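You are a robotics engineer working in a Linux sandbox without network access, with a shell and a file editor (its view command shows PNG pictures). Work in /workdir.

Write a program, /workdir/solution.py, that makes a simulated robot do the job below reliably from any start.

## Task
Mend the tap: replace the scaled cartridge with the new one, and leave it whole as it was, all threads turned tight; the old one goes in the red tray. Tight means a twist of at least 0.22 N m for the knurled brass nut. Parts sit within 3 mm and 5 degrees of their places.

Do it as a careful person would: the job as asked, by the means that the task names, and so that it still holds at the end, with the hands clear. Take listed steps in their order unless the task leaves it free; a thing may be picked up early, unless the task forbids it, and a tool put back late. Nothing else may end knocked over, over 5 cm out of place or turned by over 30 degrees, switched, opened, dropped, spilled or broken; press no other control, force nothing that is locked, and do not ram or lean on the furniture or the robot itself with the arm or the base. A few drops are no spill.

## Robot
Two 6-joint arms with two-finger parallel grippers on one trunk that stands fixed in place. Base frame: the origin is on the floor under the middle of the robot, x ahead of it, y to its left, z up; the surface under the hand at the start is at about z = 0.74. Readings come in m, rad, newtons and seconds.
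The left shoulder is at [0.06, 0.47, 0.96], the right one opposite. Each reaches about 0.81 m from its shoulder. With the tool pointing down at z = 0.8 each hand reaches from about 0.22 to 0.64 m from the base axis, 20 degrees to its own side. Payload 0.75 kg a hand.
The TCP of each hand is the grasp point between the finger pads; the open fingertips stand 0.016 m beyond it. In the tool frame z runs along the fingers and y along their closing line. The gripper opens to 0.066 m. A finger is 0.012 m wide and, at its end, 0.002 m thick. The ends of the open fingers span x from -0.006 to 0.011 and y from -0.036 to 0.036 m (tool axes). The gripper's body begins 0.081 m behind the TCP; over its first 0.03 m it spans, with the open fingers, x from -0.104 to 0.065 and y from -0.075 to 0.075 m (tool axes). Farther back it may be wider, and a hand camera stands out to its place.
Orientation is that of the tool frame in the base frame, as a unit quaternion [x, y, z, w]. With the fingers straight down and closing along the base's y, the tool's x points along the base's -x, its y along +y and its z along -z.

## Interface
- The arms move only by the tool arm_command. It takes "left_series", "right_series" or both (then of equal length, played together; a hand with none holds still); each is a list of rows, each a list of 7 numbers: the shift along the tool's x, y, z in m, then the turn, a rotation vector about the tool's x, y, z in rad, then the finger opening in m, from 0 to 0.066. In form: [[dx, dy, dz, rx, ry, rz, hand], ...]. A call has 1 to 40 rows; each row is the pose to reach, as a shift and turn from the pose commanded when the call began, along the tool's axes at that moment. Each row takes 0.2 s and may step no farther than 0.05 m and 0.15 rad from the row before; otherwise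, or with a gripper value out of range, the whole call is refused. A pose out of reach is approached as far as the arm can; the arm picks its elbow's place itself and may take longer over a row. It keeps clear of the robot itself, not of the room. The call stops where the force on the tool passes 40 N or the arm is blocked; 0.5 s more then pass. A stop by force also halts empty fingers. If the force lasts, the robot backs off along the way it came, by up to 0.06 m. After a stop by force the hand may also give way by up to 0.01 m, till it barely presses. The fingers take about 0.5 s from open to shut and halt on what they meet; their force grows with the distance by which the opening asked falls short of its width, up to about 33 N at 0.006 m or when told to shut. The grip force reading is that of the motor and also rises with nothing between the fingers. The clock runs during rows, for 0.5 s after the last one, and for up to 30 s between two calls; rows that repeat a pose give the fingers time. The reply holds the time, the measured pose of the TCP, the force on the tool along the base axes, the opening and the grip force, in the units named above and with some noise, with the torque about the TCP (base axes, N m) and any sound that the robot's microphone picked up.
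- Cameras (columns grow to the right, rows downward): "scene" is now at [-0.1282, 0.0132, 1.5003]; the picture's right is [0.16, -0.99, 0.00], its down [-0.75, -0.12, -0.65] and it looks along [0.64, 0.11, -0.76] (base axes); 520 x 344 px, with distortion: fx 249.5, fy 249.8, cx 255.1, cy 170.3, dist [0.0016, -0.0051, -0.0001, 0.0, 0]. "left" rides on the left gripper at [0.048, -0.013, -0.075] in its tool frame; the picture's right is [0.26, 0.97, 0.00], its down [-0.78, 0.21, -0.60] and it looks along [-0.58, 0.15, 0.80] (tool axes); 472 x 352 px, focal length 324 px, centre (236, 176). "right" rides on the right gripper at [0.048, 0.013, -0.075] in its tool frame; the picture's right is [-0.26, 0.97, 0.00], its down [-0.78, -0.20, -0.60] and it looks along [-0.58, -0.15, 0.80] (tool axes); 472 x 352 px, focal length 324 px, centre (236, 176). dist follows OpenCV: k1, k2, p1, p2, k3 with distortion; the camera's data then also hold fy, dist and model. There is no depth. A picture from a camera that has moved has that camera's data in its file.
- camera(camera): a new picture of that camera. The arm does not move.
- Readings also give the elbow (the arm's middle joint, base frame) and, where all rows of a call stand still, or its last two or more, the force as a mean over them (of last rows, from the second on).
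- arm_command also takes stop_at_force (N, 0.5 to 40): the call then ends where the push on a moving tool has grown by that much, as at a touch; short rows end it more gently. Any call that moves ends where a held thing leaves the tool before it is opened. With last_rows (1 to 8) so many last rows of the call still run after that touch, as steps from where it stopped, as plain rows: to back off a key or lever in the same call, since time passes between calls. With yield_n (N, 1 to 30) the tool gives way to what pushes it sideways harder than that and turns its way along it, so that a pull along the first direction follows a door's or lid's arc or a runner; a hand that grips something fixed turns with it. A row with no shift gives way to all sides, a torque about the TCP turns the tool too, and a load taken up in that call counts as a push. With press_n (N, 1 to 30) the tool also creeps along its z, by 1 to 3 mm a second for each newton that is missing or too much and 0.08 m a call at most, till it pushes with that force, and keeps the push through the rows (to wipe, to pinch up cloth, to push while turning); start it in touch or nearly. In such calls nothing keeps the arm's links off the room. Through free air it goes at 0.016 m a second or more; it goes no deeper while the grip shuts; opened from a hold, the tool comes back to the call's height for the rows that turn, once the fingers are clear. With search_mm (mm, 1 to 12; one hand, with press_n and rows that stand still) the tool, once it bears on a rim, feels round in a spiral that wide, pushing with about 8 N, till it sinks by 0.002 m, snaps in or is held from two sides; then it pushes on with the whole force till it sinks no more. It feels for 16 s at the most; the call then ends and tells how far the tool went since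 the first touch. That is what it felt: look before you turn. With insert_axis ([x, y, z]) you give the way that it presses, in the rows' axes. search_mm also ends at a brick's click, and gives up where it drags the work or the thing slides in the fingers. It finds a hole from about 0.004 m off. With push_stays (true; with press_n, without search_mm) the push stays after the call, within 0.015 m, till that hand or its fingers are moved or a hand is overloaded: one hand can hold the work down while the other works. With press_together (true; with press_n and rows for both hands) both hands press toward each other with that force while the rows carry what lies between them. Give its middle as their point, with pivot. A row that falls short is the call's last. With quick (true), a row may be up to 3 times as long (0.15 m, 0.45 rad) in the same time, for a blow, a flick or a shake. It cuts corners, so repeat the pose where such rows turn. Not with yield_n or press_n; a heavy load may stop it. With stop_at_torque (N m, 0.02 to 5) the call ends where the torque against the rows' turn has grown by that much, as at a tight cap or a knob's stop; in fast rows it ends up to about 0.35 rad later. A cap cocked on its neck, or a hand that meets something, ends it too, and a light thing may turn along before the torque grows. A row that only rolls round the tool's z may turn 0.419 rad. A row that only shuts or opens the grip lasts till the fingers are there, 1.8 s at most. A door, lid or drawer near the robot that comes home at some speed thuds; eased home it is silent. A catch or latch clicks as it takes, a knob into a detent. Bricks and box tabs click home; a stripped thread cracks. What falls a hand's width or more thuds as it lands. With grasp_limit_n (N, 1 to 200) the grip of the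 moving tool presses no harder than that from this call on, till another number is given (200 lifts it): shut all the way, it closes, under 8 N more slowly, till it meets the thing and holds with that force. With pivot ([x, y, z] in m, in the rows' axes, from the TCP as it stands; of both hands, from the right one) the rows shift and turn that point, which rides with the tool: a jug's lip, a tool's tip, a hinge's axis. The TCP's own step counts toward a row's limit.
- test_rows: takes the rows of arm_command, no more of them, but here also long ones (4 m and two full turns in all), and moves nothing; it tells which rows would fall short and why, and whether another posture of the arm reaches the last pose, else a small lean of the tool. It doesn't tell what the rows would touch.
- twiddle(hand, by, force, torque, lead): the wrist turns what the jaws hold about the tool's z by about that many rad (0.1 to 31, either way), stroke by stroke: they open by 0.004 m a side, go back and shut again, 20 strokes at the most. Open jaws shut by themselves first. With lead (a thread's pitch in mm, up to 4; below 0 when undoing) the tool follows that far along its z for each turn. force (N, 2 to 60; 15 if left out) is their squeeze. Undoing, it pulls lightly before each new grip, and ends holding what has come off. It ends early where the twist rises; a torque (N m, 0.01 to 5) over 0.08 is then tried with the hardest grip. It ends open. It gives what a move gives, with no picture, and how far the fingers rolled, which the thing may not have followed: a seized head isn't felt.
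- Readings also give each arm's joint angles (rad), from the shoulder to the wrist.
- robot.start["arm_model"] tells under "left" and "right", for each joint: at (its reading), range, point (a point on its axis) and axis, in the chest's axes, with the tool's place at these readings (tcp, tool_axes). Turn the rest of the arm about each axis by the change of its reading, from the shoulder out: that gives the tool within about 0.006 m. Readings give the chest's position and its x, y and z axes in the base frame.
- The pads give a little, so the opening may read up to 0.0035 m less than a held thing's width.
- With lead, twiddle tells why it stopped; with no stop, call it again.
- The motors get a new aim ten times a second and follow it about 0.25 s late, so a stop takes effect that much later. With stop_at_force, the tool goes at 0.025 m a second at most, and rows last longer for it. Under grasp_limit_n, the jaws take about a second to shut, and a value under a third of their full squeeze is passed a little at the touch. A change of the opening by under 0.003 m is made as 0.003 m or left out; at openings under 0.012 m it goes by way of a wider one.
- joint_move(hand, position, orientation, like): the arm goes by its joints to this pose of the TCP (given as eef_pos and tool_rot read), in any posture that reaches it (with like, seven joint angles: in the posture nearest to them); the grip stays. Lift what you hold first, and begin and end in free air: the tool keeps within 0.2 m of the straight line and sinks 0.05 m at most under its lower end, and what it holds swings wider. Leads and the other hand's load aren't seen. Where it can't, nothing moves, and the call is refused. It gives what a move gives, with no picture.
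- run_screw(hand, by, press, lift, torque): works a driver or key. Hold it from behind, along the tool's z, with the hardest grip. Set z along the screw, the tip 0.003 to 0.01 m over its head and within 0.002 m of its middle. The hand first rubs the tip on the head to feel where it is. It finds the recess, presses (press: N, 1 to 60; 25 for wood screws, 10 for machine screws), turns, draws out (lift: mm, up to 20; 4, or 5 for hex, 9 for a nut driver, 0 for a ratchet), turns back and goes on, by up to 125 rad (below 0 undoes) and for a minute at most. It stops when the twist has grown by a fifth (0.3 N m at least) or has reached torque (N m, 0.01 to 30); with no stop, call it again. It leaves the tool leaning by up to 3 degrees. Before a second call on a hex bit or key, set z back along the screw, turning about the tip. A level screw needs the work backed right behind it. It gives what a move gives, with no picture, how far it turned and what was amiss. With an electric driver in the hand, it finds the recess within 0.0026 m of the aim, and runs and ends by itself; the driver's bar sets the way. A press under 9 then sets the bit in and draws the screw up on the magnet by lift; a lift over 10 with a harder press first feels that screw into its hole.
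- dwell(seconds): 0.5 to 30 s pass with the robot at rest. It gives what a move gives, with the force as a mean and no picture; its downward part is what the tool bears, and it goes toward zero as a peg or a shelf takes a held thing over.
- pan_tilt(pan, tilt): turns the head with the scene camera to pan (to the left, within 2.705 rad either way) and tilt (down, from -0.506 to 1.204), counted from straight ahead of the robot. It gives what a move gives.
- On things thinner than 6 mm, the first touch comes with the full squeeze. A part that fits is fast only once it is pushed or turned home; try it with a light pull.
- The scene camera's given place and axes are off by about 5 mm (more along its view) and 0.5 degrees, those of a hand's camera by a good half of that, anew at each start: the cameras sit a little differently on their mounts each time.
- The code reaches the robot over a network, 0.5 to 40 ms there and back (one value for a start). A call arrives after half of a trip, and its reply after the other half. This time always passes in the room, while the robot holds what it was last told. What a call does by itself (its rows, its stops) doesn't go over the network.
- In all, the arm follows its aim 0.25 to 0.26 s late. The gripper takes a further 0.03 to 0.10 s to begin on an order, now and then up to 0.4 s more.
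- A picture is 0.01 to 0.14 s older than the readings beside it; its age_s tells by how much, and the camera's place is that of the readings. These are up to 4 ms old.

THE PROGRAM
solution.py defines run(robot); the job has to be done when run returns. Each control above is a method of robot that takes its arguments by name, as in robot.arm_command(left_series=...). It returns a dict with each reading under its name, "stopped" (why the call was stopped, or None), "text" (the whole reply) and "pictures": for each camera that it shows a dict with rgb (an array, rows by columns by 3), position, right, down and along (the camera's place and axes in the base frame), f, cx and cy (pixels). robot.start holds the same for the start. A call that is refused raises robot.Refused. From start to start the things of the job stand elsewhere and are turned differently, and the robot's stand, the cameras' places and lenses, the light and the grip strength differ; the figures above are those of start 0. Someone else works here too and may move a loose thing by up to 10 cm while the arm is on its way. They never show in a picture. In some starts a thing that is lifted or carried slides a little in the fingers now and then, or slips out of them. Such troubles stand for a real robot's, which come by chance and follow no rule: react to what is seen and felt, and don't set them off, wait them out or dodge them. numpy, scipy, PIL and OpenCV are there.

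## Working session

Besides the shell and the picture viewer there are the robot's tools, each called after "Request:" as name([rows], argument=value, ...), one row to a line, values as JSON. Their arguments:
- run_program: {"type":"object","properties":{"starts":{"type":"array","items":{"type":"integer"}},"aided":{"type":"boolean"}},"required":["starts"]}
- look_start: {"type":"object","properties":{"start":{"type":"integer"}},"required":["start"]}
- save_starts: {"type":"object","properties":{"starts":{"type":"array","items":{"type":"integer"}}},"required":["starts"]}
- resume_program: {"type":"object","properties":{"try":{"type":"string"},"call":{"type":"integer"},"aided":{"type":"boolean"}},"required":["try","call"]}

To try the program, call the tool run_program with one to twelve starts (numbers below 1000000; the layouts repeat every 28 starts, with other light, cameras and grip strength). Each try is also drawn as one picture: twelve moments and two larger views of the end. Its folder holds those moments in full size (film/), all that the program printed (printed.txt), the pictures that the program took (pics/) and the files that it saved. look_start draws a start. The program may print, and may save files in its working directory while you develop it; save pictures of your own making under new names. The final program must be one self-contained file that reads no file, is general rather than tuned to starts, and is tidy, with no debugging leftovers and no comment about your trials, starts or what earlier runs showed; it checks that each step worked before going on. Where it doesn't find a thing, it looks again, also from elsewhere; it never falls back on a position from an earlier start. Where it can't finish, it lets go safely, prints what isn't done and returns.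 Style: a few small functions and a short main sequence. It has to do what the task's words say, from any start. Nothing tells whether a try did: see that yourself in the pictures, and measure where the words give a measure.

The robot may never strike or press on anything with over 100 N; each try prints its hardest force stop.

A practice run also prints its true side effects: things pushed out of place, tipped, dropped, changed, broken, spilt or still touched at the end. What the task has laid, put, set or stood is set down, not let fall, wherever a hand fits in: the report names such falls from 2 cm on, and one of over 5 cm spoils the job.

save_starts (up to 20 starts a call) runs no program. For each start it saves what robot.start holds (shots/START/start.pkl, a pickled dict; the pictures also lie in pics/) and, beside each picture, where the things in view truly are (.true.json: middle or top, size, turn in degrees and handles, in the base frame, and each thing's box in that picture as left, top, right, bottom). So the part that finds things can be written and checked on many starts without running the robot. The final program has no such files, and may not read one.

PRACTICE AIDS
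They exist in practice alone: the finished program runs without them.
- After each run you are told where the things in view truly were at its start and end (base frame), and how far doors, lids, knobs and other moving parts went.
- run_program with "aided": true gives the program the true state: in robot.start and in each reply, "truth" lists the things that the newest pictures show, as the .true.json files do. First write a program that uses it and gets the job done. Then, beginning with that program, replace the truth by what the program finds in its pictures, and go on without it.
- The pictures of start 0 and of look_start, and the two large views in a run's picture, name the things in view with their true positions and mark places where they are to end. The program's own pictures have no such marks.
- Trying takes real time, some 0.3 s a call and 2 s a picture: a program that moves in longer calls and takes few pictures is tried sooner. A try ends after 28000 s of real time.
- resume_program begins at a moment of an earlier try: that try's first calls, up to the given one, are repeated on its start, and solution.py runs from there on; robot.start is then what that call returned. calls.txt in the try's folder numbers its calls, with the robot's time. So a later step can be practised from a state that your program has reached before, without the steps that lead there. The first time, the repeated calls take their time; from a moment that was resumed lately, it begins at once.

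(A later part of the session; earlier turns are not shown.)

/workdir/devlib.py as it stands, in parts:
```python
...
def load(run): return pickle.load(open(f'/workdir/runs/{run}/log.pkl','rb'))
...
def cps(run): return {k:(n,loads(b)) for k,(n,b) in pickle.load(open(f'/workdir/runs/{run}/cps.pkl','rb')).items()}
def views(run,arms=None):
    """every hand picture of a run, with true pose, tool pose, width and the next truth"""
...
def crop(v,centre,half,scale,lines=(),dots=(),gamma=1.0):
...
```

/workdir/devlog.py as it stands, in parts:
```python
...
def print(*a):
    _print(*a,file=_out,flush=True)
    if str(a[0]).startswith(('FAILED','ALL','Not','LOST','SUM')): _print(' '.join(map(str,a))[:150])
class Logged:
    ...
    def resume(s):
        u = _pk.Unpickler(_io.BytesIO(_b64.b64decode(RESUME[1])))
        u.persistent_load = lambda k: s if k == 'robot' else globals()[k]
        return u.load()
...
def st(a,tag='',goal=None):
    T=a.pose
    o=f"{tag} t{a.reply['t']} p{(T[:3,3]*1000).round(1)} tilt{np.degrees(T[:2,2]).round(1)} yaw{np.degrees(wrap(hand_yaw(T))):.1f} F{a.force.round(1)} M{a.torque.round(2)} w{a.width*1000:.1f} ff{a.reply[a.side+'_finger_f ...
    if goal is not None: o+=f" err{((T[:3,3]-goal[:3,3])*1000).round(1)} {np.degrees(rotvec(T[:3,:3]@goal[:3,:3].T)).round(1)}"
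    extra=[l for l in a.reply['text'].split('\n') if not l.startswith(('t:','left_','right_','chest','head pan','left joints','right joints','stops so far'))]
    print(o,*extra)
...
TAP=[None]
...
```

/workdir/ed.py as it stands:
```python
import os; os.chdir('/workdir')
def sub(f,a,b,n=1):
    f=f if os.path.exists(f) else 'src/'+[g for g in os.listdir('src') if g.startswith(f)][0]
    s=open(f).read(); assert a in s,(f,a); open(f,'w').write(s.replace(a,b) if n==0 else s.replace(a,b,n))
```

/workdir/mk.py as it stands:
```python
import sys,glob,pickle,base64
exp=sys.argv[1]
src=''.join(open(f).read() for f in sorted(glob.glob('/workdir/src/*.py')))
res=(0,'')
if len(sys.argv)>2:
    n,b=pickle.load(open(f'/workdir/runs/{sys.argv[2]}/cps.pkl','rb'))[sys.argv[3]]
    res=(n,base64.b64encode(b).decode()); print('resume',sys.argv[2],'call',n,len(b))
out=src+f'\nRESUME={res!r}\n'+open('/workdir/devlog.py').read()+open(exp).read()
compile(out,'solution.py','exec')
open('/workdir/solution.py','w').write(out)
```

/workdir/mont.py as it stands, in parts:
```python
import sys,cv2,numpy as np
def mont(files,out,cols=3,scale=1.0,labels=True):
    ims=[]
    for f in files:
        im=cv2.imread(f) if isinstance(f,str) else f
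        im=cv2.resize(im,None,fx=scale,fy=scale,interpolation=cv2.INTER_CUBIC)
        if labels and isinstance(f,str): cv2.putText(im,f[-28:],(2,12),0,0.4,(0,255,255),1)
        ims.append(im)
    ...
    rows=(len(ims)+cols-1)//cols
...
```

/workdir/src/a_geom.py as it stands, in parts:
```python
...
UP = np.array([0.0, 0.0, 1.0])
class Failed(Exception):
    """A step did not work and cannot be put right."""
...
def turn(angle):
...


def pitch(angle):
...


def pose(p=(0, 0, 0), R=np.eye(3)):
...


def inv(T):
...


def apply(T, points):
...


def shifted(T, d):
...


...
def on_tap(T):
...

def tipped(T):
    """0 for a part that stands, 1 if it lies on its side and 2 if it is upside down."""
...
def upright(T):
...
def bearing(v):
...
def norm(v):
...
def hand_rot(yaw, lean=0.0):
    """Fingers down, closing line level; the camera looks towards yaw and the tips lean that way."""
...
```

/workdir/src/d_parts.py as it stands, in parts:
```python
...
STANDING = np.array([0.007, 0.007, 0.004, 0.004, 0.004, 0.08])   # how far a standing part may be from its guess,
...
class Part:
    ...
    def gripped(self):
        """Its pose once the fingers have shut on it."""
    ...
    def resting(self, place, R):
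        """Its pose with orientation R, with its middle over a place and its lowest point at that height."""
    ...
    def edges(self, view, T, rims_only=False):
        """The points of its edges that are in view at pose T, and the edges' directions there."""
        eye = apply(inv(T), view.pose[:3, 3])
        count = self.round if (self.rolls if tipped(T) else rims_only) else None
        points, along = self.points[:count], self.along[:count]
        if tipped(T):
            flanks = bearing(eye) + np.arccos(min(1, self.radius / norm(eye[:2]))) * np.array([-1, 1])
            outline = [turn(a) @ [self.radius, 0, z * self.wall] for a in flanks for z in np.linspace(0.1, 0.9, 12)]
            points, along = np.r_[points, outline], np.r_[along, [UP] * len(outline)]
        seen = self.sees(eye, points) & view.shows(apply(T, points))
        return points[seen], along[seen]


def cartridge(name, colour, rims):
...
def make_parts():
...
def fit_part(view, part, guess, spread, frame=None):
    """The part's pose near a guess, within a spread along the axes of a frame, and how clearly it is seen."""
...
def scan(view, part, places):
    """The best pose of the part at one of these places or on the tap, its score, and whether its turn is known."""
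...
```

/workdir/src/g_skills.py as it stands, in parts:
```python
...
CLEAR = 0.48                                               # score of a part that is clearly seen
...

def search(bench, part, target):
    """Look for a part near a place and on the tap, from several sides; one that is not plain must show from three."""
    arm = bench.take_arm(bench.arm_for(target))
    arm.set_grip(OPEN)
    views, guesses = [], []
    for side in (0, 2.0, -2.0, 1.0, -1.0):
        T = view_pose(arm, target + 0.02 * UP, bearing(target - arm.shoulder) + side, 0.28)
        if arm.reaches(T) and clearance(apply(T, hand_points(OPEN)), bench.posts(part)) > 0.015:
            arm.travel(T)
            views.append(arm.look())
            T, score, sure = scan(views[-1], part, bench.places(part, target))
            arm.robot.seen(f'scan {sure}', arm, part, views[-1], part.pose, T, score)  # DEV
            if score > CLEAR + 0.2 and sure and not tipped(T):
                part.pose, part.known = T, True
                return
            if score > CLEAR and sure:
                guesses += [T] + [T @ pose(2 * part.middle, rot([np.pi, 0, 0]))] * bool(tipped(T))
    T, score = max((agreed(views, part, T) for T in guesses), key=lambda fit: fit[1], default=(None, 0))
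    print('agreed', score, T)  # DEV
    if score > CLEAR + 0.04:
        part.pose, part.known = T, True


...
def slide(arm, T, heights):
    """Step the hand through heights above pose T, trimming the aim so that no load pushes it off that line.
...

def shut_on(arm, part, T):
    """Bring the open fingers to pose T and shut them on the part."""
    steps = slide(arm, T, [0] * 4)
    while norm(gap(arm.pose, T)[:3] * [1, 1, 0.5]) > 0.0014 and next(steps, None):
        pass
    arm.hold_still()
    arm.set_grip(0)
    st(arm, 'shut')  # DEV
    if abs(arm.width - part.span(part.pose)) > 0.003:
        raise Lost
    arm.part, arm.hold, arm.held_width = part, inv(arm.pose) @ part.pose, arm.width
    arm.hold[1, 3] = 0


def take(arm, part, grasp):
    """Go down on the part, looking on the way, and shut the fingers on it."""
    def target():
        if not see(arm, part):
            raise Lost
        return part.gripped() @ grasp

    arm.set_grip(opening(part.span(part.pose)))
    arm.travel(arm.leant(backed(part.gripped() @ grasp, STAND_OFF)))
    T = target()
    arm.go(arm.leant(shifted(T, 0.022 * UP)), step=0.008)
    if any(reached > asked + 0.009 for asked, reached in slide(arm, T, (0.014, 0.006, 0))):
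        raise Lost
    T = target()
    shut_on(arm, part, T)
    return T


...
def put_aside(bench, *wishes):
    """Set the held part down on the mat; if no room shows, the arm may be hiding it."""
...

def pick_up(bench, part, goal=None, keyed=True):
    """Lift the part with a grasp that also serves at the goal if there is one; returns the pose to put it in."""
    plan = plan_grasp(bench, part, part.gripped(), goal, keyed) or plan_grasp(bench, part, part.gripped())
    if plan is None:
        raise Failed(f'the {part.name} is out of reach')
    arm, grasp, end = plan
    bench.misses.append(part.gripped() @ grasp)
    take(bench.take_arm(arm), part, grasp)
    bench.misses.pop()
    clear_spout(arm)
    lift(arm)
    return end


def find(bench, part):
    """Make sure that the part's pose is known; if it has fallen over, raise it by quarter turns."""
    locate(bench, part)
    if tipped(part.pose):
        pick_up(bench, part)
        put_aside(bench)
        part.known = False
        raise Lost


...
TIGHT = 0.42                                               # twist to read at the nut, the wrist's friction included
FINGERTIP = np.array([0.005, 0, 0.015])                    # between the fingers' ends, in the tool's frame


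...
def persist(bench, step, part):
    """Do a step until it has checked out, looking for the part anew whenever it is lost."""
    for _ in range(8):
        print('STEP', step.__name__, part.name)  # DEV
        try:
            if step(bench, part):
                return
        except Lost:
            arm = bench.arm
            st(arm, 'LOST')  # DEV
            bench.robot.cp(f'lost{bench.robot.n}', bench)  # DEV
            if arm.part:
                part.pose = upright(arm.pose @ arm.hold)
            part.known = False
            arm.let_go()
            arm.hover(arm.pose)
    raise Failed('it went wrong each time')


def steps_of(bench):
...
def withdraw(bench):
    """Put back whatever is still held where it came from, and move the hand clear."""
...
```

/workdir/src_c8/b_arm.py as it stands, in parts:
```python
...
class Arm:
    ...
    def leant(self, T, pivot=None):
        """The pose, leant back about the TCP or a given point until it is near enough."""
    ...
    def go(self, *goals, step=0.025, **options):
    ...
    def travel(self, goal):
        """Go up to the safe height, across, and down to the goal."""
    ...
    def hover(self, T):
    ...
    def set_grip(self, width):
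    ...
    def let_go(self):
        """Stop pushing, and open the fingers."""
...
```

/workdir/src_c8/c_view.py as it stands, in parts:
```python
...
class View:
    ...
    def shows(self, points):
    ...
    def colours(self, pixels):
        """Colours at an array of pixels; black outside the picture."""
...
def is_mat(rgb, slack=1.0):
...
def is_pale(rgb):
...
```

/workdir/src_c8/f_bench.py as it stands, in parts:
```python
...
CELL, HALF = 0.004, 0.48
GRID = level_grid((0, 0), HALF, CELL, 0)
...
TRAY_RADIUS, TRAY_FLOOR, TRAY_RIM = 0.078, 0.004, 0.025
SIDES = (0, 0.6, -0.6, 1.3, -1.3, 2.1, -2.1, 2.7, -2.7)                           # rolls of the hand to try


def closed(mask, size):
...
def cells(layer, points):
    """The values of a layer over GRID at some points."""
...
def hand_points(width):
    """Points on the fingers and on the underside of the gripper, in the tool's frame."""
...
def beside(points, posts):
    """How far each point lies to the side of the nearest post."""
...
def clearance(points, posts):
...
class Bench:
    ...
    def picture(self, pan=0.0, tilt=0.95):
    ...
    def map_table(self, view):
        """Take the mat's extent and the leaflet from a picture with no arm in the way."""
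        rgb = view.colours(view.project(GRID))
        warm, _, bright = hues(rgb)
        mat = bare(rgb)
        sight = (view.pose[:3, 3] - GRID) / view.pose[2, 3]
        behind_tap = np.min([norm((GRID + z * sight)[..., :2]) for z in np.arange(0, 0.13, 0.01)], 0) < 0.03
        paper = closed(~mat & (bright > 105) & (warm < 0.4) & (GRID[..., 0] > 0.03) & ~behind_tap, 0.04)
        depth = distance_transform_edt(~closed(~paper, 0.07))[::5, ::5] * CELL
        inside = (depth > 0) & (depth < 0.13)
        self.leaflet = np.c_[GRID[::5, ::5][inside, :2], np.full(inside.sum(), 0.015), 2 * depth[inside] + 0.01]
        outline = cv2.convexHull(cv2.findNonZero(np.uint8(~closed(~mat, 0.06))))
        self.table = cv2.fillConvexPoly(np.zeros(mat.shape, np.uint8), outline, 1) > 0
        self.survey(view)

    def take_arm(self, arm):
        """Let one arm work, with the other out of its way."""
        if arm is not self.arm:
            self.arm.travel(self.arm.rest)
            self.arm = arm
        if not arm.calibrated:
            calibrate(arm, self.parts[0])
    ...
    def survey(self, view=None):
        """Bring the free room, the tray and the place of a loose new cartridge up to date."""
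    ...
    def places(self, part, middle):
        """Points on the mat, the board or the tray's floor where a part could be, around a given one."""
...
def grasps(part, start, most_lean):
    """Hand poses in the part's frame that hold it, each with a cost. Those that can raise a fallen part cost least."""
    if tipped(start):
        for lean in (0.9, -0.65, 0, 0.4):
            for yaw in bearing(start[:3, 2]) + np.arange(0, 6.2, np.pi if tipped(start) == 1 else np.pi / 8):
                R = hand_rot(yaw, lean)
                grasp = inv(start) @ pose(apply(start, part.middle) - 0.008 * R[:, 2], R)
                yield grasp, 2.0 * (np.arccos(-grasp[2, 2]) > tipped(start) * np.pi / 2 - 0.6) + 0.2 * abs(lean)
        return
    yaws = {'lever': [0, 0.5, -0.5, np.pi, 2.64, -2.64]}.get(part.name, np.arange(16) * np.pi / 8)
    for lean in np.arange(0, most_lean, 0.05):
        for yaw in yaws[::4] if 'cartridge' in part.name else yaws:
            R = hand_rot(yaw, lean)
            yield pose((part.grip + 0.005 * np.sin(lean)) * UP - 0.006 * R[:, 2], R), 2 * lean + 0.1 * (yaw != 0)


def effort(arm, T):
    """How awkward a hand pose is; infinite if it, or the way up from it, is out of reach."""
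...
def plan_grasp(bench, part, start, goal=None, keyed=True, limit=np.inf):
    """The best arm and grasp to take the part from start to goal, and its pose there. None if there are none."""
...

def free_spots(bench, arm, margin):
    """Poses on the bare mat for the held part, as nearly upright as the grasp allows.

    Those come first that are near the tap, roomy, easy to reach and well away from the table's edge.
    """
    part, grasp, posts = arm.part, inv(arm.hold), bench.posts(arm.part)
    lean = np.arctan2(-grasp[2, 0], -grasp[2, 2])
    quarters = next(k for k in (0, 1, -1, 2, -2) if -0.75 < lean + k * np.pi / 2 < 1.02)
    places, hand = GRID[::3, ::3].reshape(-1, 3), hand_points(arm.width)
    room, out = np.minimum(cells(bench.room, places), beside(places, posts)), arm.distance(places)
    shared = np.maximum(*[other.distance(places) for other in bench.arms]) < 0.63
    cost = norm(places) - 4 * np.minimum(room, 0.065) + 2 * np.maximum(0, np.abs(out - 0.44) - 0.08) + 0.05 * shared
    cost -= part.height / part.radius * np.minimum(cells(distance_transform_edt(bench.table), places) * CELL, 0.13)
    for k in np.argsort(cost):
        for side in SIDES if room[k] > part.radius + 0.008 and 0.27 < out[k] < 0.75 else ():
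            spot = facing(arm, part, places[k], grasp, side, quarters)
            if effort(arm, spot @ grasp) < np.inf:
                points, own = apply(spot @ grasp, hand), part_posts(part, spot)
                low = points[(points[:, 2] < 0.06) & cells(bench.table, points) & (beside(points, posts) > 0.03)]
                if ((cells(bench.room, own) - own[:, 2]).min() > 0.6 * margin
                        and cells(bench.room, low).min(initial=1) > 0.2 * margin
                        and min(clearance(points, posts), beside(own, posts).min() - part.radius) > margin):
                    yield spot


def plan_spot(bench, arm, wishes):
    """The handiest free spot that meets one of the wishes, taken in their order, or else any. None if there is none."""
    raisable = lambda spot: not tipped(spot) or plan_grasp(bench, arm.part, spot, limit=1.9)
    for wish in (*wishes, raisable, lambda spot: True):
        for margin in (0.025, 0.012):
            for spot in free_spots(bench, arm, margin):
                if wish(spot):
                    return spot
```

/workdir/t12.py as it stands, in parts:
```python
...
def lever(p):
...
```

View /workdir/m.png

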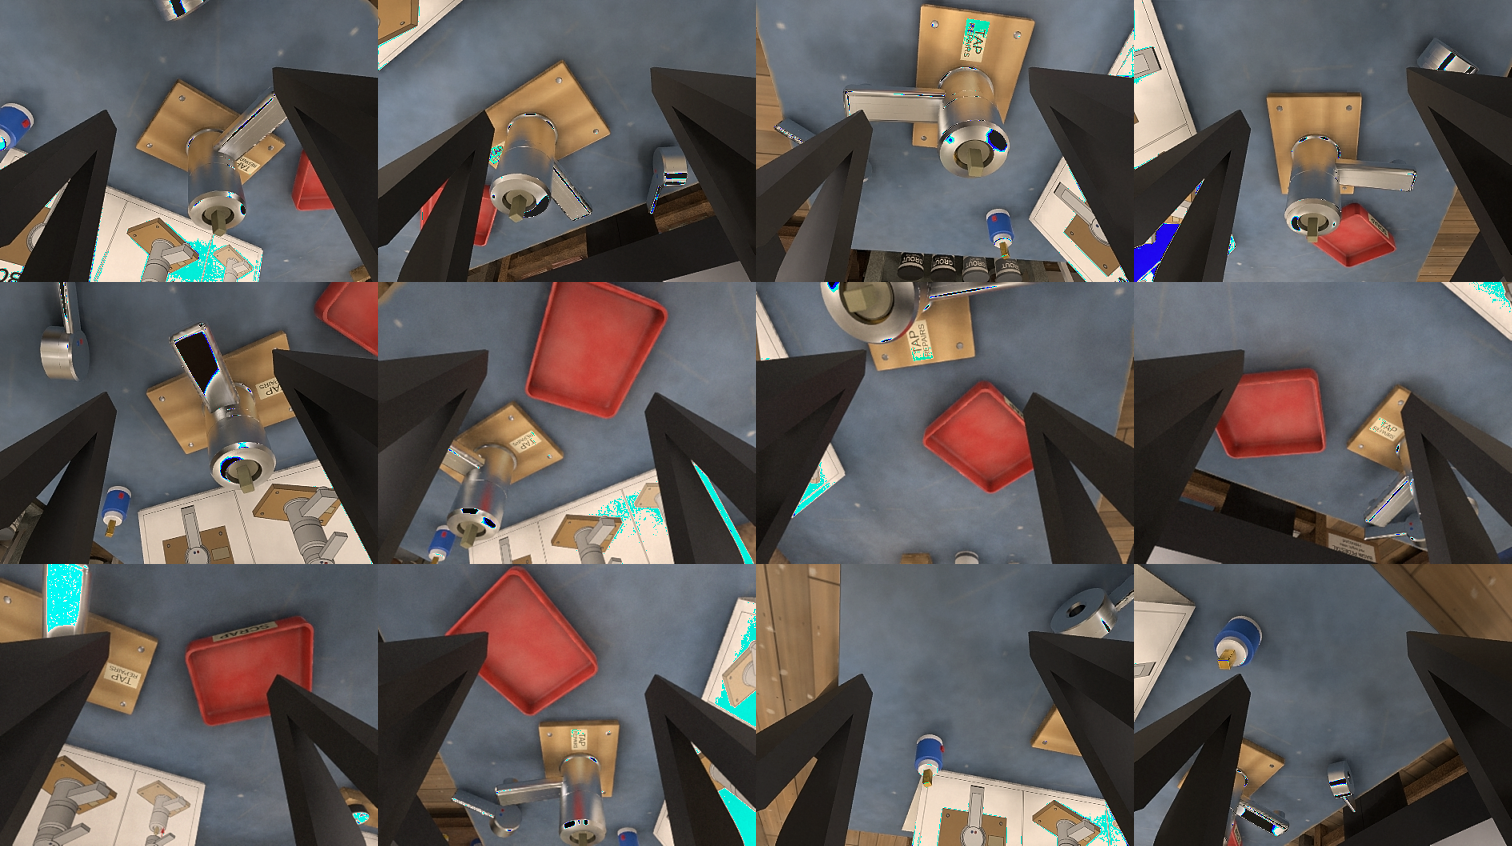

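```bash
cd /workdir && export OMP_NUM_THREADS=1 && cat > p18.py <<'E'
from ed import sub
sub('d_',"""        self.travel, self.rolls = travel / 1000, name != 'lever'
""","""        self.travel = travel / 1000
""")
sub('d_',"""    def span(self, T):
""","""    @property
    def rolls(self):
        \"\"\"Whether it can lie on its side at any turn; the lever comes to rest on its handle.\"\"\"
        return self.name != 'lever'

    def span(self, T):
""")
E
python3 p18.py; python3 t67.py 047_start3051 lost44 "[-0.1,-0.1,0]" 15; grep -n "class Log\|def seen\|def note" -A8 mk.py | head -50
```

```text
(array([[-0.5   ,  0.866 ,  0.    , -0.168 ],
       [-0.866 , -0.5   ,  0.    , -0.1254],
       [ 0.    ,  0.    ,  1.    ,  0.0065],
       [ 0.    ,  0.    ,  0.    ,  1.    ]]), 90)Traceback (most recent call last):
  File "/workdir/t67.py", line 9, in <module>
    v=n[4]; t=time.time(); T,score,sure=scan(v,part,b.places(part,target))
                                        ~~~~^^^^^^^^^^^^^^^^^^^^^^^^^^^^^^
  File "/workdir/src/d_parts.py", line 217, in scan
    scores = edge_scores(view, 1.5, edges, nudged(pose(R=R), np.eye(4), np.c_[feet, 0 * feet]))
  File "/workdir/src/d_parts.py", line 119, in edge_scores
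    strength = -(edge_field(view, blur)[row, column] * np.conj(way) / way).real
                 ~~~~~~~~~~^^^^^^^^^^^^
  File "/workdir/src/d_parts.py", line 104, in edge_field
    log = cv2.GaussianBlur(np.log(view.rgb + 20), (0, 0), 0.8)
cv2.error: OpenCV(4.12.0) /io/opencv/modules/imgproc/src/smooth.dispatch.cpp:202: error: (-2:Unspecified error) in function 'cv::Mat cv::getGaussianKernel(int, double, int)'
> :
>     'ktype == CV_32F || ktype == CV_64F'
> where
>     'ktype' is 7 (CV_16F)
```

View /workdir/m.png

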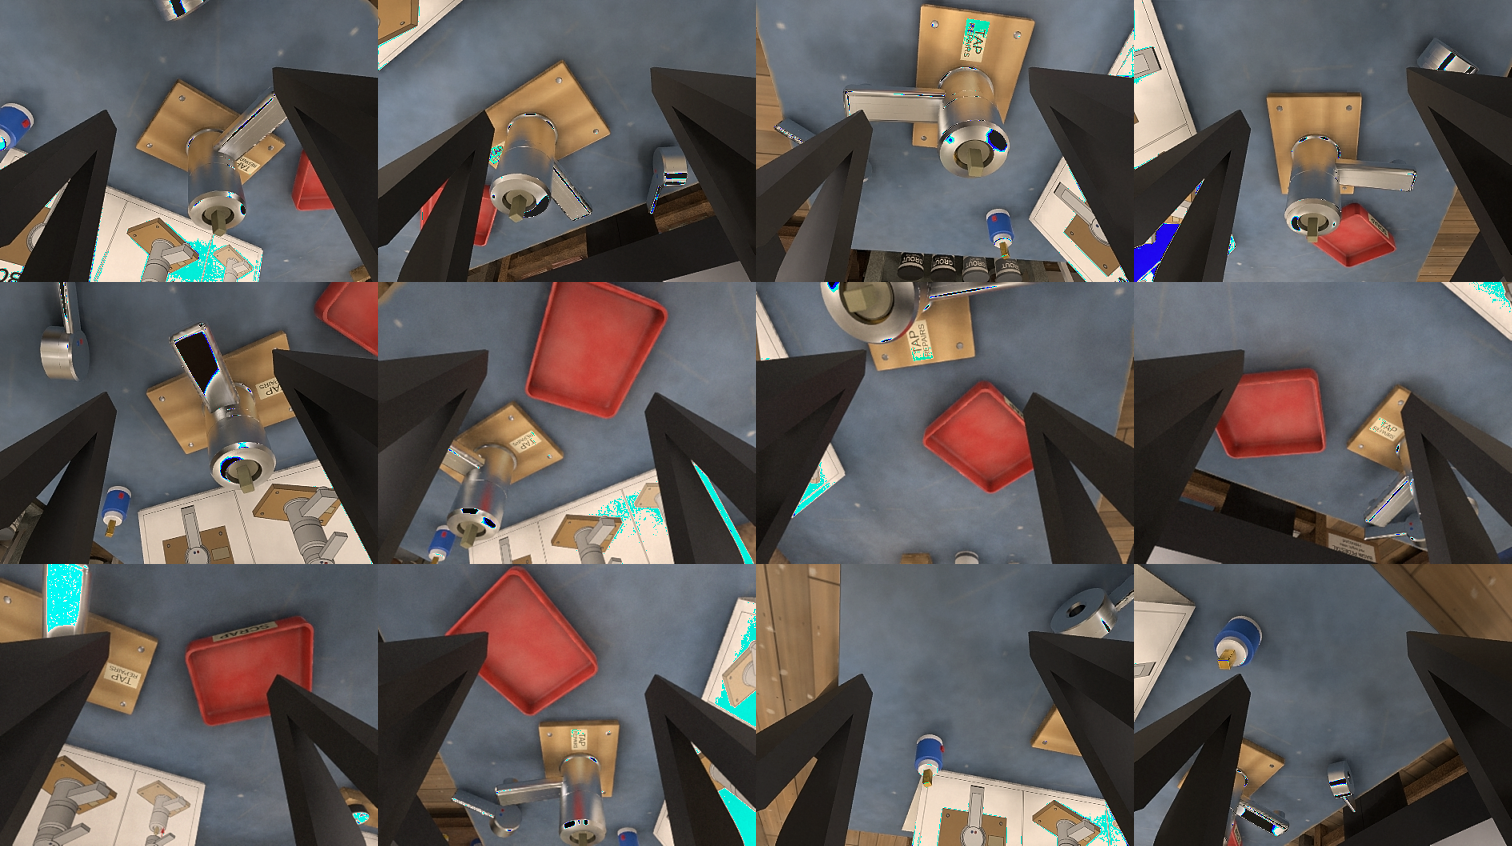

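```bash
cd /workdir && export OMP_NUM_THREADS=1 && grep -n "uint8" *.py | grep -v "^t[0-9]\|solution\|devlib" | head; cat > t67.py <<'E'
import sys,time
from devlib import *
run=sys.argv[1]; n0,b=cps(run)[sys.argv[2]]; part=b.parts[0]
V=[v for v in views(run,list(cps(run).values())[-1][1].arms) if v.k>=n0]
target=np.array(eval(sys.argv[3])); part.pose=pose([0,0,0.15]); ims=[]
for v in V[:int(sys.argv[4])]:
    if not v.shows(target): continue
    t=time.time(); T,score,sure=scan(v,part,b.places(part,target*0.6))
    if T is None: print('none'); continue
    print(v.side,round(score,2),sure,tipped(T),(apply(T,part.middle)*1000).round(),T[:3,2].round(2),-T[:3,0].round(2),round(time.time()-t,1))
    ims.append(crop(v,target,80,2,[apply(T,part.edges(v,T)[0])]))
mont(ims,'m.png',5,1)
E
python3 t67.py 047_start3051 lost44 "[-0.168,-0.125,0.02]" 30
```

```text
dev1.py:24:        n,lab,st,cen=cv2.connectedComponentsWithStats((m>t).astype(np.uint8))
dev2.py:11:        m=m-cv2.medianBlur(np.clip(m*100+128,0,255).astype(np.uint8),21)/100+1.28
devlog.py:21:        v = copy.copy(view); v.rgb = v.rgb.astype(np.uint8)
mont.py:11:    M=np.zeros((rows*h,cols*w,3),np.uint8)
show.py:4:    im=np.ascontiguousarray(n[4].rgb[...,::-1]).astype(np.uint8); cv2.putText(im,f'{label} {n[1][:10]} {n[3]} {n[9]:.2f}',(2,14),0,0.5,(0,255,255),1); return im
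right 0.71 0 0 [ -8.  -6. 136.] [-0.62  0.01  0.79] [-0.62 -0.62 -0.48] 15.1
right 0.59 True 1 [-116. -235.   24.] [-0.98  0.17  0.06] [ 0.16  0.97 -0.17] 14.5
right 0.59 0 0 [-14.   7. 120.] [0.51 0.42 0.75] [ 0.16 -0.9   0.4 ] 11.3
right 0.44 True 1 [-70.   0.  33.] [-0.04  1.   -0.  ] [ 0.99  0.04 -0.16] 13.5
left 0.59 True 2 [ 43. -46.  15.] [ 0.  0. -1.] [-0.85  0.53  0.  ] 11.5
left 0.58 True 2 [ 41. -45.  18.] [ 0.  0. -1.] [-0.7   0.71  0.  ] 12.5
left 0.61 True 1 [-194.  -23.   24.] [-0.51  0.86 -0.03] [ 0.85  0.5  -0.18] 10.7
left 0.56 True 1 [ -87. -193.   25.] [ 0.89 -0.45 -0.  ] [ 0.44  0.88 -0.16] 19.1
left 0.51 True 1 [ -22. -128.   17.] [-1.    0.04  0.  ] [-0.04 -0.99 -0.16] 11.0
right 0.54 True 1 [ 43. -20.  30.] [ 1.    0.09 -0.  ] [-0.09  0.98 -0.16] 12.8
right 0.56 True 1 [-135. -249.   20.] [ 0.88 -0.46 -0.1 ] [-0.47 -0.88 -0.11] 8.5
right 0.67 True 1 [-194.   59.   18.] [-0.95 -0.32  0.01] [ 0.31 -0.94 -0.16] 14.1
right 0.58 True 1 [ 42. -82.  28.] [ 0.18 -0.98 -0.03] [ 0.97  0.18 -0.15] 16.5
right 0.61 True 1 [-213. -142.   17.] [ 0.2  -0.98  0.  ] [ 0.97  0.2  -0.16] 12.2
right 0.41 True 1 [-188. -219.   23.] [-1.   -0.01  0.  ] [-0.01  0.99 -0.16] 13.6
right 0.52 True 1 [-122. -112.   21.] [ 0.45  0.89 -0.03] [-0.88  0.44 -0.17] 10.2
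right 0.55 True 1 [-44.  80.  23.] [-0.35  0.94  0.01] [-0.92 -0.35 -0.16] 16.5
```

View /workdir/m.png

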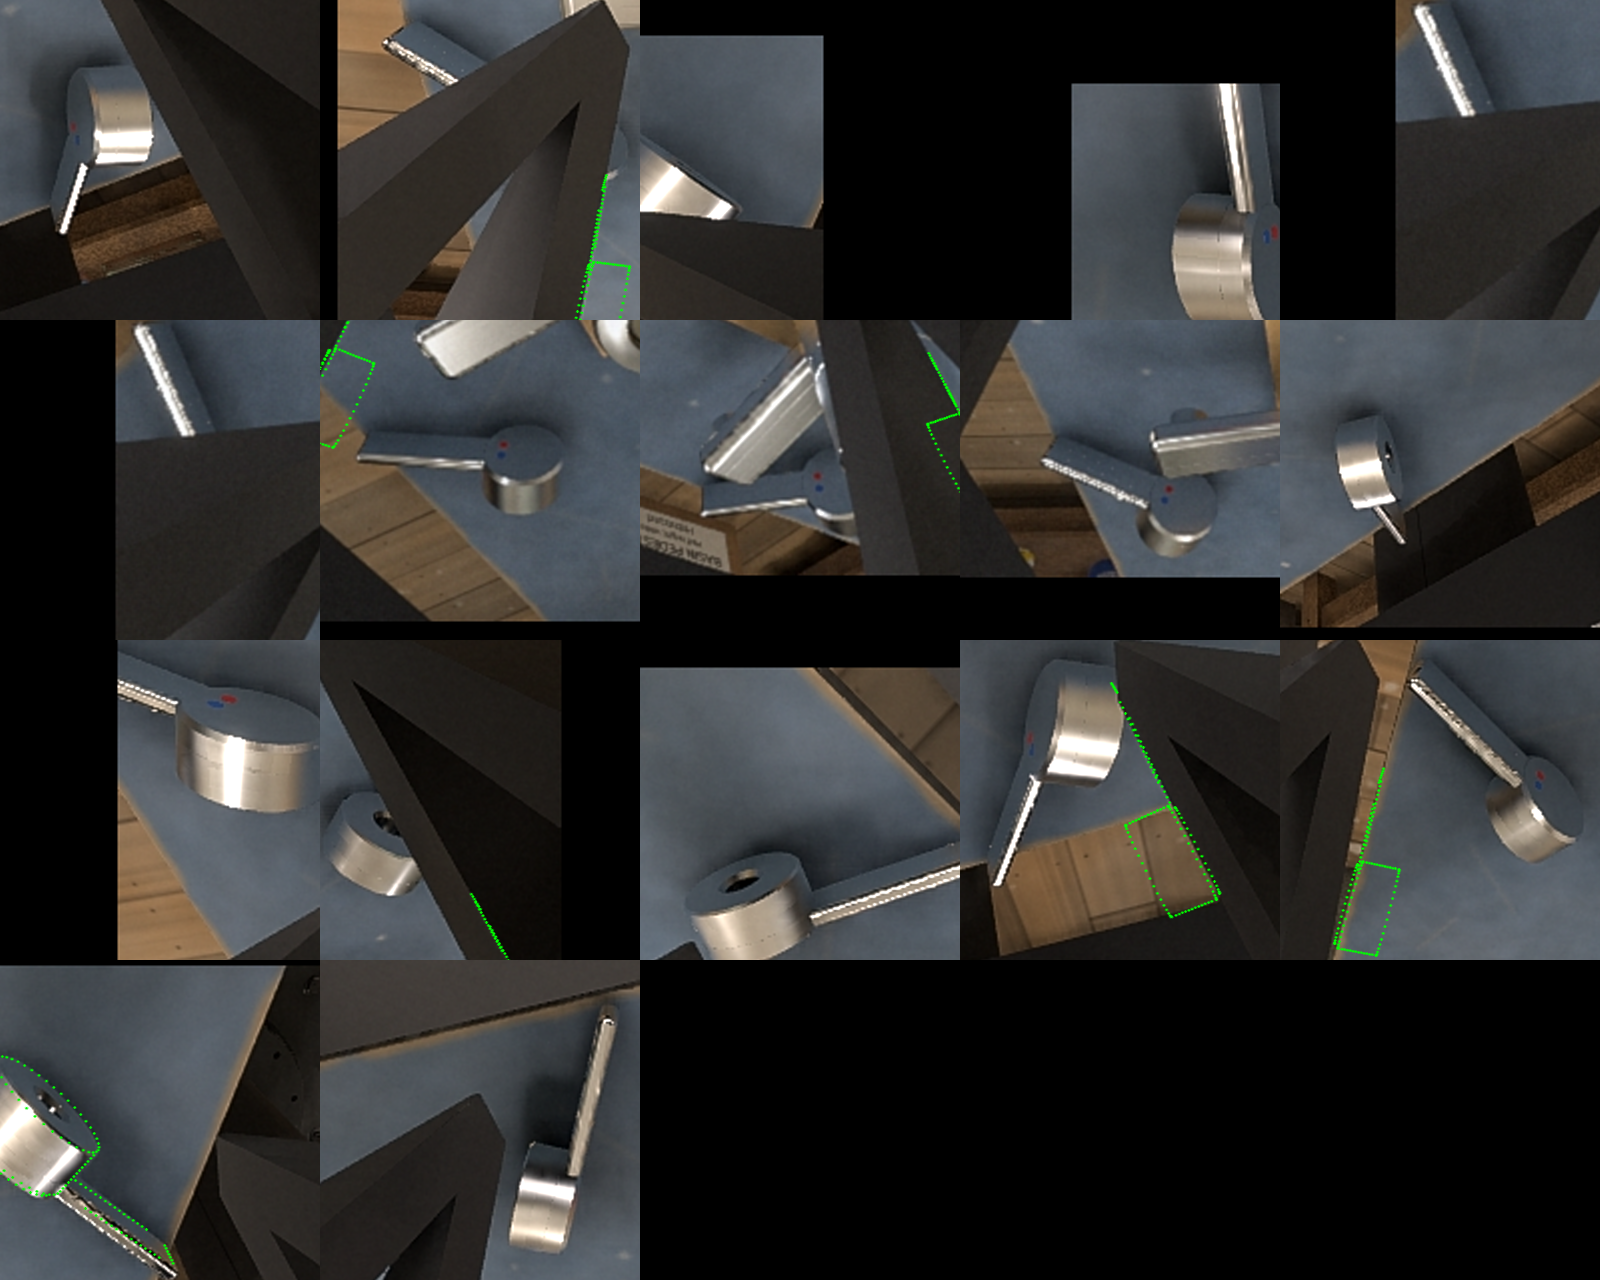

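```bash
cd /workdir && export OMP_NUM_THREADS=1 && sed -i 's/v.rgb = v.rgb.astype(np.uint8)/v.rgb = v.rgb.clip(0, 255).astype(np.uint8)/' devlog.py && cat > p19.py <<'E'
from ed import sub
sub('c_',"""def normals(view""","""def is_shiny(rgb):
    return is_pale(rgb) & ~is_mat(rgb) & (rgb.mean(-1) > 80)


def normals(view""")
sub('d_',"""    def sees(self, eye, points):
""","""    def patch(self, R):
        \"\"\"Points of it that show from above when it is turned by R, and the test that their colour should pass.\"\"\"
        if not tipped(R):
            return self.top @ R.T, self.colour
        if self.rolls:
            return R @ self.middle + self.top * [1, 1, 0], self.colour
        if tipped(R) == 1:
            return R @ self.middle + self.radius * UP + self.top * [0.4, 0.4, 0], is_shiny
        return self.top * [1, 1, 0], is_shiny

    def sees(self, eye, points):
""")
sub('d_',"""        ring = R @ part.middle + part.top * [1, 1, 0] if tipped(R) else part.top @ R.T
""","""        ring, colour = part.patch(R)
""")
sub('d_',"feet = feet[part.colour(view.colours(","feet = feet[colour(view.colours(")
E
python3 p19.py; python3 t67.py 047_start3051 lost44 "[-0.168,-0.125,0.02]" 30
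```

```text
right 0.71 0 0 [ -8.  -6. 136.] [-0.62  0.01  0.79] [-0.62 -0.62 -0.48] 7.0
right 0.33 True 2 [  8. -75.  15.] [ 0. -0. -1.] [-0.96 -0.27 -0.  ] 8.0
right 0.59 0 0 [-14.   7. 120.] [0.51 0.42 0.75] [ 0.16 -0.9   0.4 ] 6.1
right 0.44 True 1 [-70.   0.  33.] [-0.04  1.   -0.  ] [ 0.99  0.04 -0.16] 6.0
left 0.59 True 2 [ 43. -46.  15.] [ 0.  0. -1.] [-0.85  0.53  0.  ] 8.0
left 0.58 True 2 [ 41. -45.  18.] [ 0.  0. -1.] [-0.7   0.71  0.  ] 7.1
left 0.61 True 1 [-194.  -23.   24.] [-0.51  0.86 -0.03] [ 0.85  0.5  -0.18] 7.8
left 0.42 True 1 [-153. -135.   23.] [ 0.72 -0.69  0.  ] [ 0.68  0.71 -0.16] 6.5
left 0.51 True 1 [ -22. -131.   16.] [-1.    0.04  0.  ] [-0.04 -0.99 -0.16] 8.3
right 0.56 True 1 [  0. -65.  31.] [0.93 0.36 0.09] [ 0.37 -0.92 -0.13] 5.9
right 0.56 True 1 [-120. -111.   24.] [ 0.49  0.87 -0.  ] [-0.86  0.49 -0.16] 4.1
right 0.45 True 1 [-40. -48.  32.] [-1.    0.01 -0.  ] [-0.01 -0.99 -0.16] 6.3
right 0.57 True 1 [-127. -113.   29.] [ 0.43  0.9  -0.  ] [-0.89  0.43 -0.16] 5.7
right 0.61 True 1 [-213. -142.   17.] [ 0.2  -0.98  0.  ] [ 0.97  0.2  -0.16] 7.5
right 0.44 True 1 [-122. -111.   22.] [ 0.49  0.87 -0.  ] [-0.86  0.49 -0.16] 5.6
right 0.52 True 1 [-122. -112.   21.] [ 0.45  0.89 -0.03] [-0.88  0.44 -0.17] 5.2
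right 0.61 True 1 [-135. -105.   24.] [ 0.44  0.9  -0.02] [-0.89  0.43 -0.17] 5.7
```

```bash
cd /workdir && export OMP_NUM_THREADS=1 && cat > t68.py <<'E'
import sys,time
from devlib import *
run='047_start3051'; n0,b=cps(run)['lost44']; part=make_parts()[0]
V=[v for v in views(run,list(cps(run).values())[-1][1].arms) if v.k>=n0 and v.side=='right']
G=part.resting(np.array([-0.122,-0.112,0]),turn(bearing([0.47,0.88]))@pitch(np.pi/2)@turn(-1.73)); print(-G[:3,0])
ims=[];S=[]
for v in V:
    if not v.shows(apply(G,[[0,0,0],[-0.05,0,0]])).all(): continue
    T,s=fit_part(v,part,G,STANDING); S.append(s)
    if s>0.3: ims.append(crop(v,apply(T,[-0.03,0,0.01]),75,2.6,[apply(T,part.edges(v,T)[0])])); print(round(s,2),(apply(T,part.middle)*1000).round(),end='; ')
print(np.round(S,2))
mont(ims[:12],'m.png',4,1)
E
python3 t68.py
```

```text
[-0.8709  0.4652 -0.1585]
0.66 [-120. -112.   23.]; 0.43 [-129. -108.   27.]; 0.55 [-122. -111.   22.]; 0.59 [-124. -111.   19.]; 0.34 [-121. -115.   24.]; 0.61 [-127. -113.   29.]; 0.48 [-122. -112.   21.]; 0.64 [-122. -113.   24.]; [0.66 0.   0.43 0.55 0.59 0.34 0.61 0.   0.48 0.64 0.  ]
```

View /workdir/m.png

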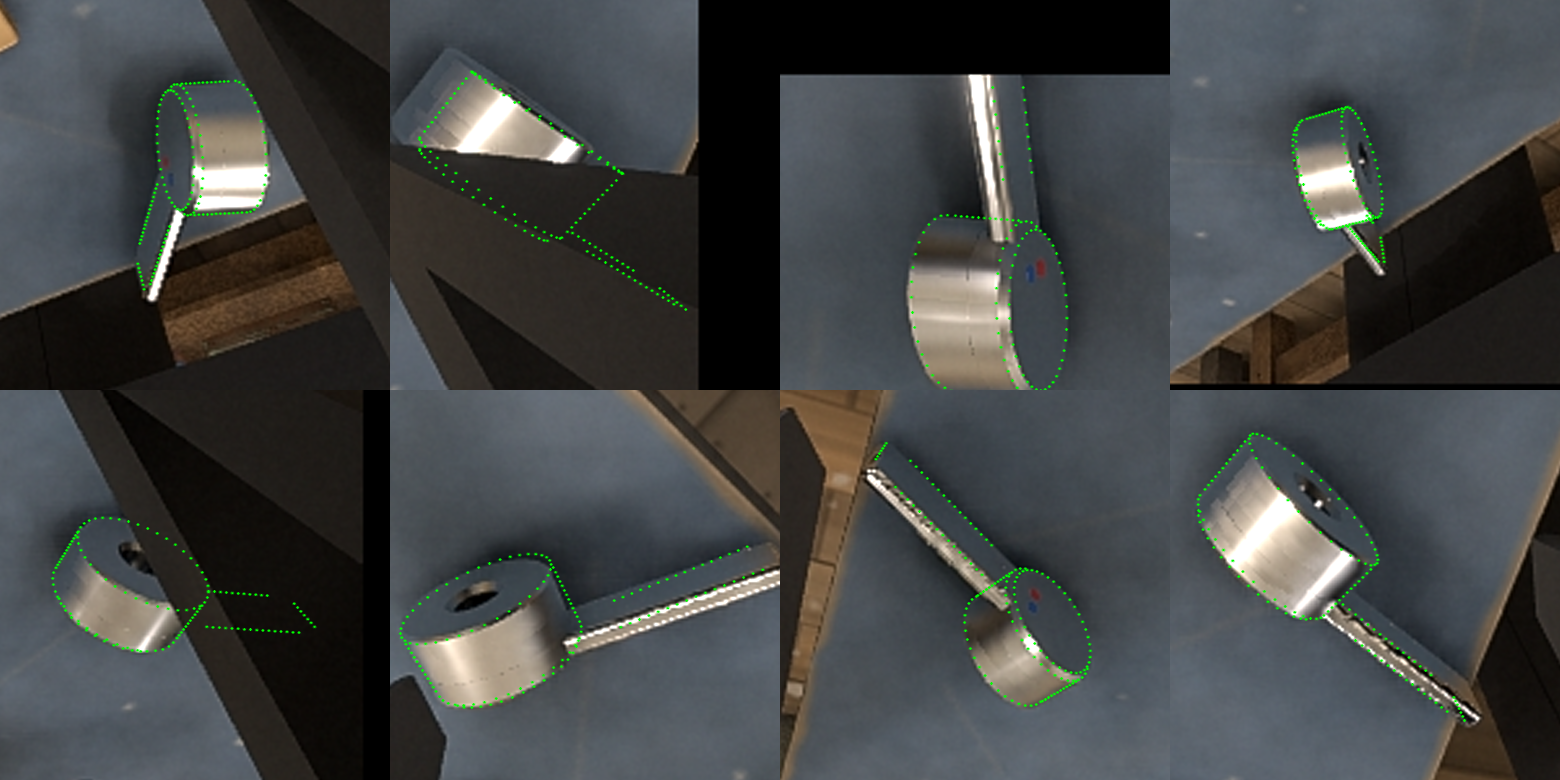

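```bash
cd /workdir && export OMP_NUM_THREADS=1 && cat > p20.py <<'E'
from ed import sub
sub('g_',"""FINGERTIP = np.array([0.005, 0, 0.015])                    # between the fingers' ends, in the tool's frame
""","")
sub('f_',"""# rolls of the hand to try
""","""# rolls of the hand to try
FINGERTIP = np.array([0.005, 0, 0.015])                                           # between the fingers' ends
""")
sub('f_',"""    if tipped(T):
        return np.array([[*apply(T, part.middle)[:2], 0.045, 0.055]])
    if part.name == 'lever':
        posts = [(0, 0, 0.024, 0.025)] + [(x, 0, 0.012, 0.025) for x in np.linspace(-0.03, -0.082, 4)]
    else:
        posts = [(0, 0, part.radius + 0.002, min(part.height, 0.048)), (0, 0, 0.006, part.height)]
    return np.array([(*apply(T, [x, y, 0])[:2], r, T[2, 3] + z) for x, y, r, z in posts])
""","""    if tipped(T) and part.rolls:
        return np.array([[*apply(T, part.middle)[:2], 0.045, 0.055]])
    if part.name == 'lever':
        posts = [(0, 0.012, 0.024, 0.025)] + [(x, 0.02, 0.012, 0.025) for x in np.linspace(-0.03, -0.082, 4)]
    else:
        posts = [(0, 0, part.radius + 0.002, min(part.height, 0.048)), (0, 0, 0.006, part.height)]
    return np.array([(*apply(T, [x, 0, z])[:2], radius, T[2, 3] + top) for x, z, radius, top in posts])
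""")
sub('f_',"""    if tipped(start):
        for lean in (0.9, -0.65, 0, 0.4):
            for yaw in bearing(start[:3, 2]) + np.arange(0, 6.2, np.pi if tipped(start) == 1 else np.pi / 8):
                R = hand_rot(yaw, lean)
                grasp = inv(start) @ pose(apply(start, part.middle) - 0.008 * R[:, 2], R)
                yield grasp, 2.0 * (np.arccos(-grasp[2, 2]) > tipped(start) * np.pi / 2 - 0.6) + 0.2 * abs(lean)
        return
""","""    if tipped(start):
        axis, centre = (start[:3, 2], part.middle) if part.rolls else (start[:3, 1], 0.3 * part.middle)
        for lean in (0.9, -0.65, 0, 0.4):
            for yaw in bearing(axis) + np.arange(0, 6.2, np.pi / 8 if axis[2] < -0.7 else np.pi):
                R = hand_rot(yaw, lean)
                grasp = inv(start) @ pose(apply(start, centre) - 0.008 * R[:, 2], R)
                yield grasp, 2.0 * (np.arccos(-grasp[2, 2]) > tipped(start) * np.pi / 2 - 0.6) + 0.2 * abs(lean)
        return
""")
sub('f_',"""def free_spots(bench, arm, margin):
""","""def plan_stroke(bench, part, points):
    \"\"\"An arm and its poses that draw the shut fingertips through some points. None if the hand has no room.\"\"\"
    posts, hand = bench.posts(part), hand_points(0)
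    for arm, lean, side in itertools.product((bench.main, bench.helper), (0, 0.45, -0.45), SIDES):
        R = hand_rot(bearing(points[0] - arm.shoulder) + side, lean)
        path = [pose(point - R @ FINGERTIP, R) for point in points]
        if all(clearance(apply(T, hand), posts) > 0 and effort(arm, T) < np.inf for T in path):
            return arm, path


def plan_topple(bench, lever):
    \"\"\"The stroke that tips the lever from its side onto its foot, following the arc of the point that it pushes.\"\"\"
    edge, axis = lever.pose[:3, 3] - lever.radius * UP, lever.pose[:3, 2]
    arc = ((0.048, 0.034), (0.028, 0.034), (0.014, 0.039), (0, 0.041), (-0.016, 0.039))
    if cells(bench.inland, edge - 0.024 * axis) > 0.01:
        return plan_stroke(bench, lever, [edge + out * axis + up * UP for out, up in arc])


def plan_shove(bench, part):
    \"\"\"The shortest stroke that shoves a part to where it can be gripped, by the way that leaves it the most room.\"\"\"
    points, posts, middle = apply(part.pose, part.points), bench.posts(part), apply(part.pose, part.middle)
    middle[2] = points[:, 2].min() + 0.014
    room = lambda shift: min(beside(points + shift, posts).min(), cells(bench.inland, middle + shift) - 0.06)
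    ways = [turn(k * np.pi / 8)[:, 0] for k in range(16)]
    for length in (0.03, 0.05, 0.08):
        for way in sorted(ways, key=lambda way: -room(length * way)):
            start = middle + (((points - middle) @ way).min() - 0.016) * way
            if room(length * way) > min(0, room(0)) and room(length * way / 2) > min(0, room(0)) - 0.002:
                plan = plan_stroke(bench, part, np.linspace(start, start + (length + 0.012) * way, 4))
                if plan and plan_grasp(bench, part, shifted(part.gripped(), length * way)):
                    return plan


def free_spots(bench, arm, margin):
""")
sub('f_',"""        self.survey(view)

    def take_arm""","""        self.survey(view)

    @property
    def inland(self):
        \"\"\"How far each cell of GRID is from the table's edge.\"\"\"
        return distance_transform_edt(self.table) * CELL

    def take_arm""")
sub('f_',"np.minimum(cells(distance_transform_edt(bench.table), places) * CELL, 0.13)","np.minimum(cells(bench.inland, places), 0.13)")
sub('f_',"""    raisable = lambda spot: not tipped(spot) or plan_grasp(bench, arm.part, spot, limit=1.9)
""","""    raisable = lambda spot: not (tipped(spot) and arm.part.rolls) or plan_grasp(bench, arm.part, spot, limit=1.9)
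""")
# skills
sub('g_',"""def search(bench, part, target):
""","""def search(bench, part, target, first=True):
""")
sub('g_',"""    if score > CLEAR + 0.04:
        part.pose, part.known = T, True
""","""    if first and guesses and norm((T[:3, 3] - target)[:2]) > 0.06:
        search(bench, part, T[:3, 3] * [1, 1, 0], False)
    elif score > CLEAR + 0.04:
        part.pose, part.known = T, True
""")
sub('g_',"""def shut_on(arm, part, T):
""","""def descend(arm, T):
    \"\"\"Come down to pose T beside a part, which is not where it should be if the fingers land on something.\"\"\"
    arm.go(arm.leant(shifted(T, 0.022 * UP)), step=0.008)
    if any(reached > asked + 0.009 for asked, reached in slide(arm, T, (0.014, 0.006, 0))):
        raise Lost


def shut_on(arm, part, T):
""")
sub('g_',"""    T = target()
    arm.go(arm.leant(shifted(T, 0.022 * UP)), step=0.008)
    if any(reached > asked + 0.009 for asked, reached in slide(arm, T, (0.014, 0.006, 0))):
        raise Lost
    T = target()
""","""    descend(arm, target())
    T = target()
""")
sub('g_',"""def pick_up(bench, part, goal=None, keyed=True):
""","""def push(bench, part, plan):
    \"\"\"Push the part along a planned stroke. It then has to be found anew.\"\"\"
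    if plan is None:
        raise Failed(f'the {part.name} is out of reach')
    arm, path = plan
    bench.take_arm(arm).set_grip(0)
    arm.travel(arm.leant(shifted(path[0], 0.045 * UP)))
    descend(arm, path[0])
    st(arm, 'push from', path[0])  # DEV
    arm.go(*path[1:], step=0.003)
    st(arm, 'push to', path[-1])  # DEV
    arm.hover(arm.pose)
    raise Lost


def pick_up(bench, part, goal=None, keyed=True):
""")
sub('g_',"""    if plan is None:
        raise Failed(f'the {part.name} is out of reach')
    arm, grasp, end = plan
""","""    if plan is None:
        push(bench, part, None if on_tap(part.pose) else plan_shove(bench, part))
    arm, grasp, end = plan
""")
sub('g_',"""    if tipped(part.pose):
        pick_up(bench, part)
        put_aside(bench)
        part.known = False
        raise Lost
""","""    if tipped(part.pose) == 1 and not part.rolls:
        push(bench, part, plan_topple(bench, part))
    if tipped(part.pose):
        pick_up(bench, part)
        put_aside(bench)
        raise Lost
""")
sub('g_',"    for _ in range(8):\n        print('STEP'","    for _ in range(10):\n        print('STEP'")
E
python3 p20.py; cat > t69.py <<'E'
import time,collections
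from devlib import *
cnt=collections.Counter(); C={}
for run,cp,ip,T in pickle.load(open('cases.pkl','rb')):
    b=C.setdefault(run,cps(run))[cp][1]; part=b.parts[ip]; part.pose=T; b.misses=[]
    t=time.time(); plan=plan_shove(b,part); cnt[bool(plan)]+=1
    if not plan or time.time()-t>3: print(run,part.name,(apply(T,part.middle)*1000).round(),round(np.degrees(bearing(T[:3,2]))),bool(plan),round(time.time()-t,1), None if b.tray is None else round(norm(apply(T,part.middle)[:2]-b.tray[:2])*1000))
print(cnt)
E
time python3 t69.py
```

```text
045_start3028 nut [-119.  114.   23.] 104 False 1.9 87
045_start3028 shroud [-98. 101.  26.] -43 False 2.0 85
045_start3030 old cartridge [-41.  98.  17.] 31 False 1.7 87
045_start3031 new cartridge [-82.  -8.  17.] 88 False 1.4 237
045_start3034 old cartridge [-92. 224.  17.] -29 False 3.8 22
045_start3034 old cartridge [-79. 240.  17.] -51 False 3.6 27
045_start3036 old cartridge [-26. 211.  17.] -50 False 2.8 88
045_start3037 new cartridge [-190. -159.   17.] -71 False 2.1 438
045_start3037 nut [ 76. -65.  23.] 101 False 1.0 326
045_start3038 old cartridge [ 60. 101.  17.] -170 False 0.6 111
045_start3038 shroud [-104.    6.   26.] -92 False 1.5 215
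045_start3039 new cartridge [-87. -53.  17.] 110 False 1.1 285
045_start3039 nut [263. 212.  23.] -153 False 2.0 251
046_start3041 old cartridge [-71. 161.  17.] 172 False 3.2 25
046_start3041 nut [-80. -19.  23.] 123 False 2.1 172
046_start3043 new cartridge [-92. -23.  17.] 140 False 2.5 238
046_start3044 old cartridge [99. 42. 17.] -1 False 1.1 182
046_start3045 old cartridge [-18. 202.  17.] 70 False 4.2 24
046_start3054 nut [-91.  13.  23.] -128 False 0.9 169
Counter({True: 36, False: 19})
real	0m56.071s
user	0m55.528s
sys	0m0.432s
```

```bash
cd /workdir && export OMP_NUM_THREADS=1 && cat mk.py && cat > exp6.py <<'E'


def main(robot):
    bench=robot.resume(); TAP[0]=bench.TAP
    arm=bench.arm; step,part=steps_of(bench)[bench.k]
    if arm.part: part.pose=upright(arm.pose@arm.hold)
    part.known=False; arm.let_go(); arm.hover(arm.pose)
    try:
        persist(bench,step,part)
        print('ALL DONE')
    except Failed as e:
        print('FAILED',e); withdraw(bench)
    robot.cp('end',bench)
    bench.arm.travel(bench.arm.rest)
    bench.picture()
E
python3 mk.py exp6.py 047_start3051 lost44
```

```text
import sys,glob,pickle,base64
exp=sys.argv[1]
src=''.join(open(f).read() for f in sorted(glob.glob('/workdir/src/*.py')))
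res=(0,'')
if len(sys.argv)>2:
    n,b=pickle.load(open(f'/workdir/runs/{sys.argv[2]}/cps.pkl','rb'))[sys.argv[3]]
    res=(n,base64.b64encode(b).decode()); print('resume',sys.argv[2],'call',n,len(b))
out=src+f'\nRESUME={res!r}\n'+open('/workdir/devlog.py').read()+open(exp).read()
compile(out,'solution.py','exec')
open('/workdir/solution.py','w').write(out)
resume 047_start3051 call 44 595289
```

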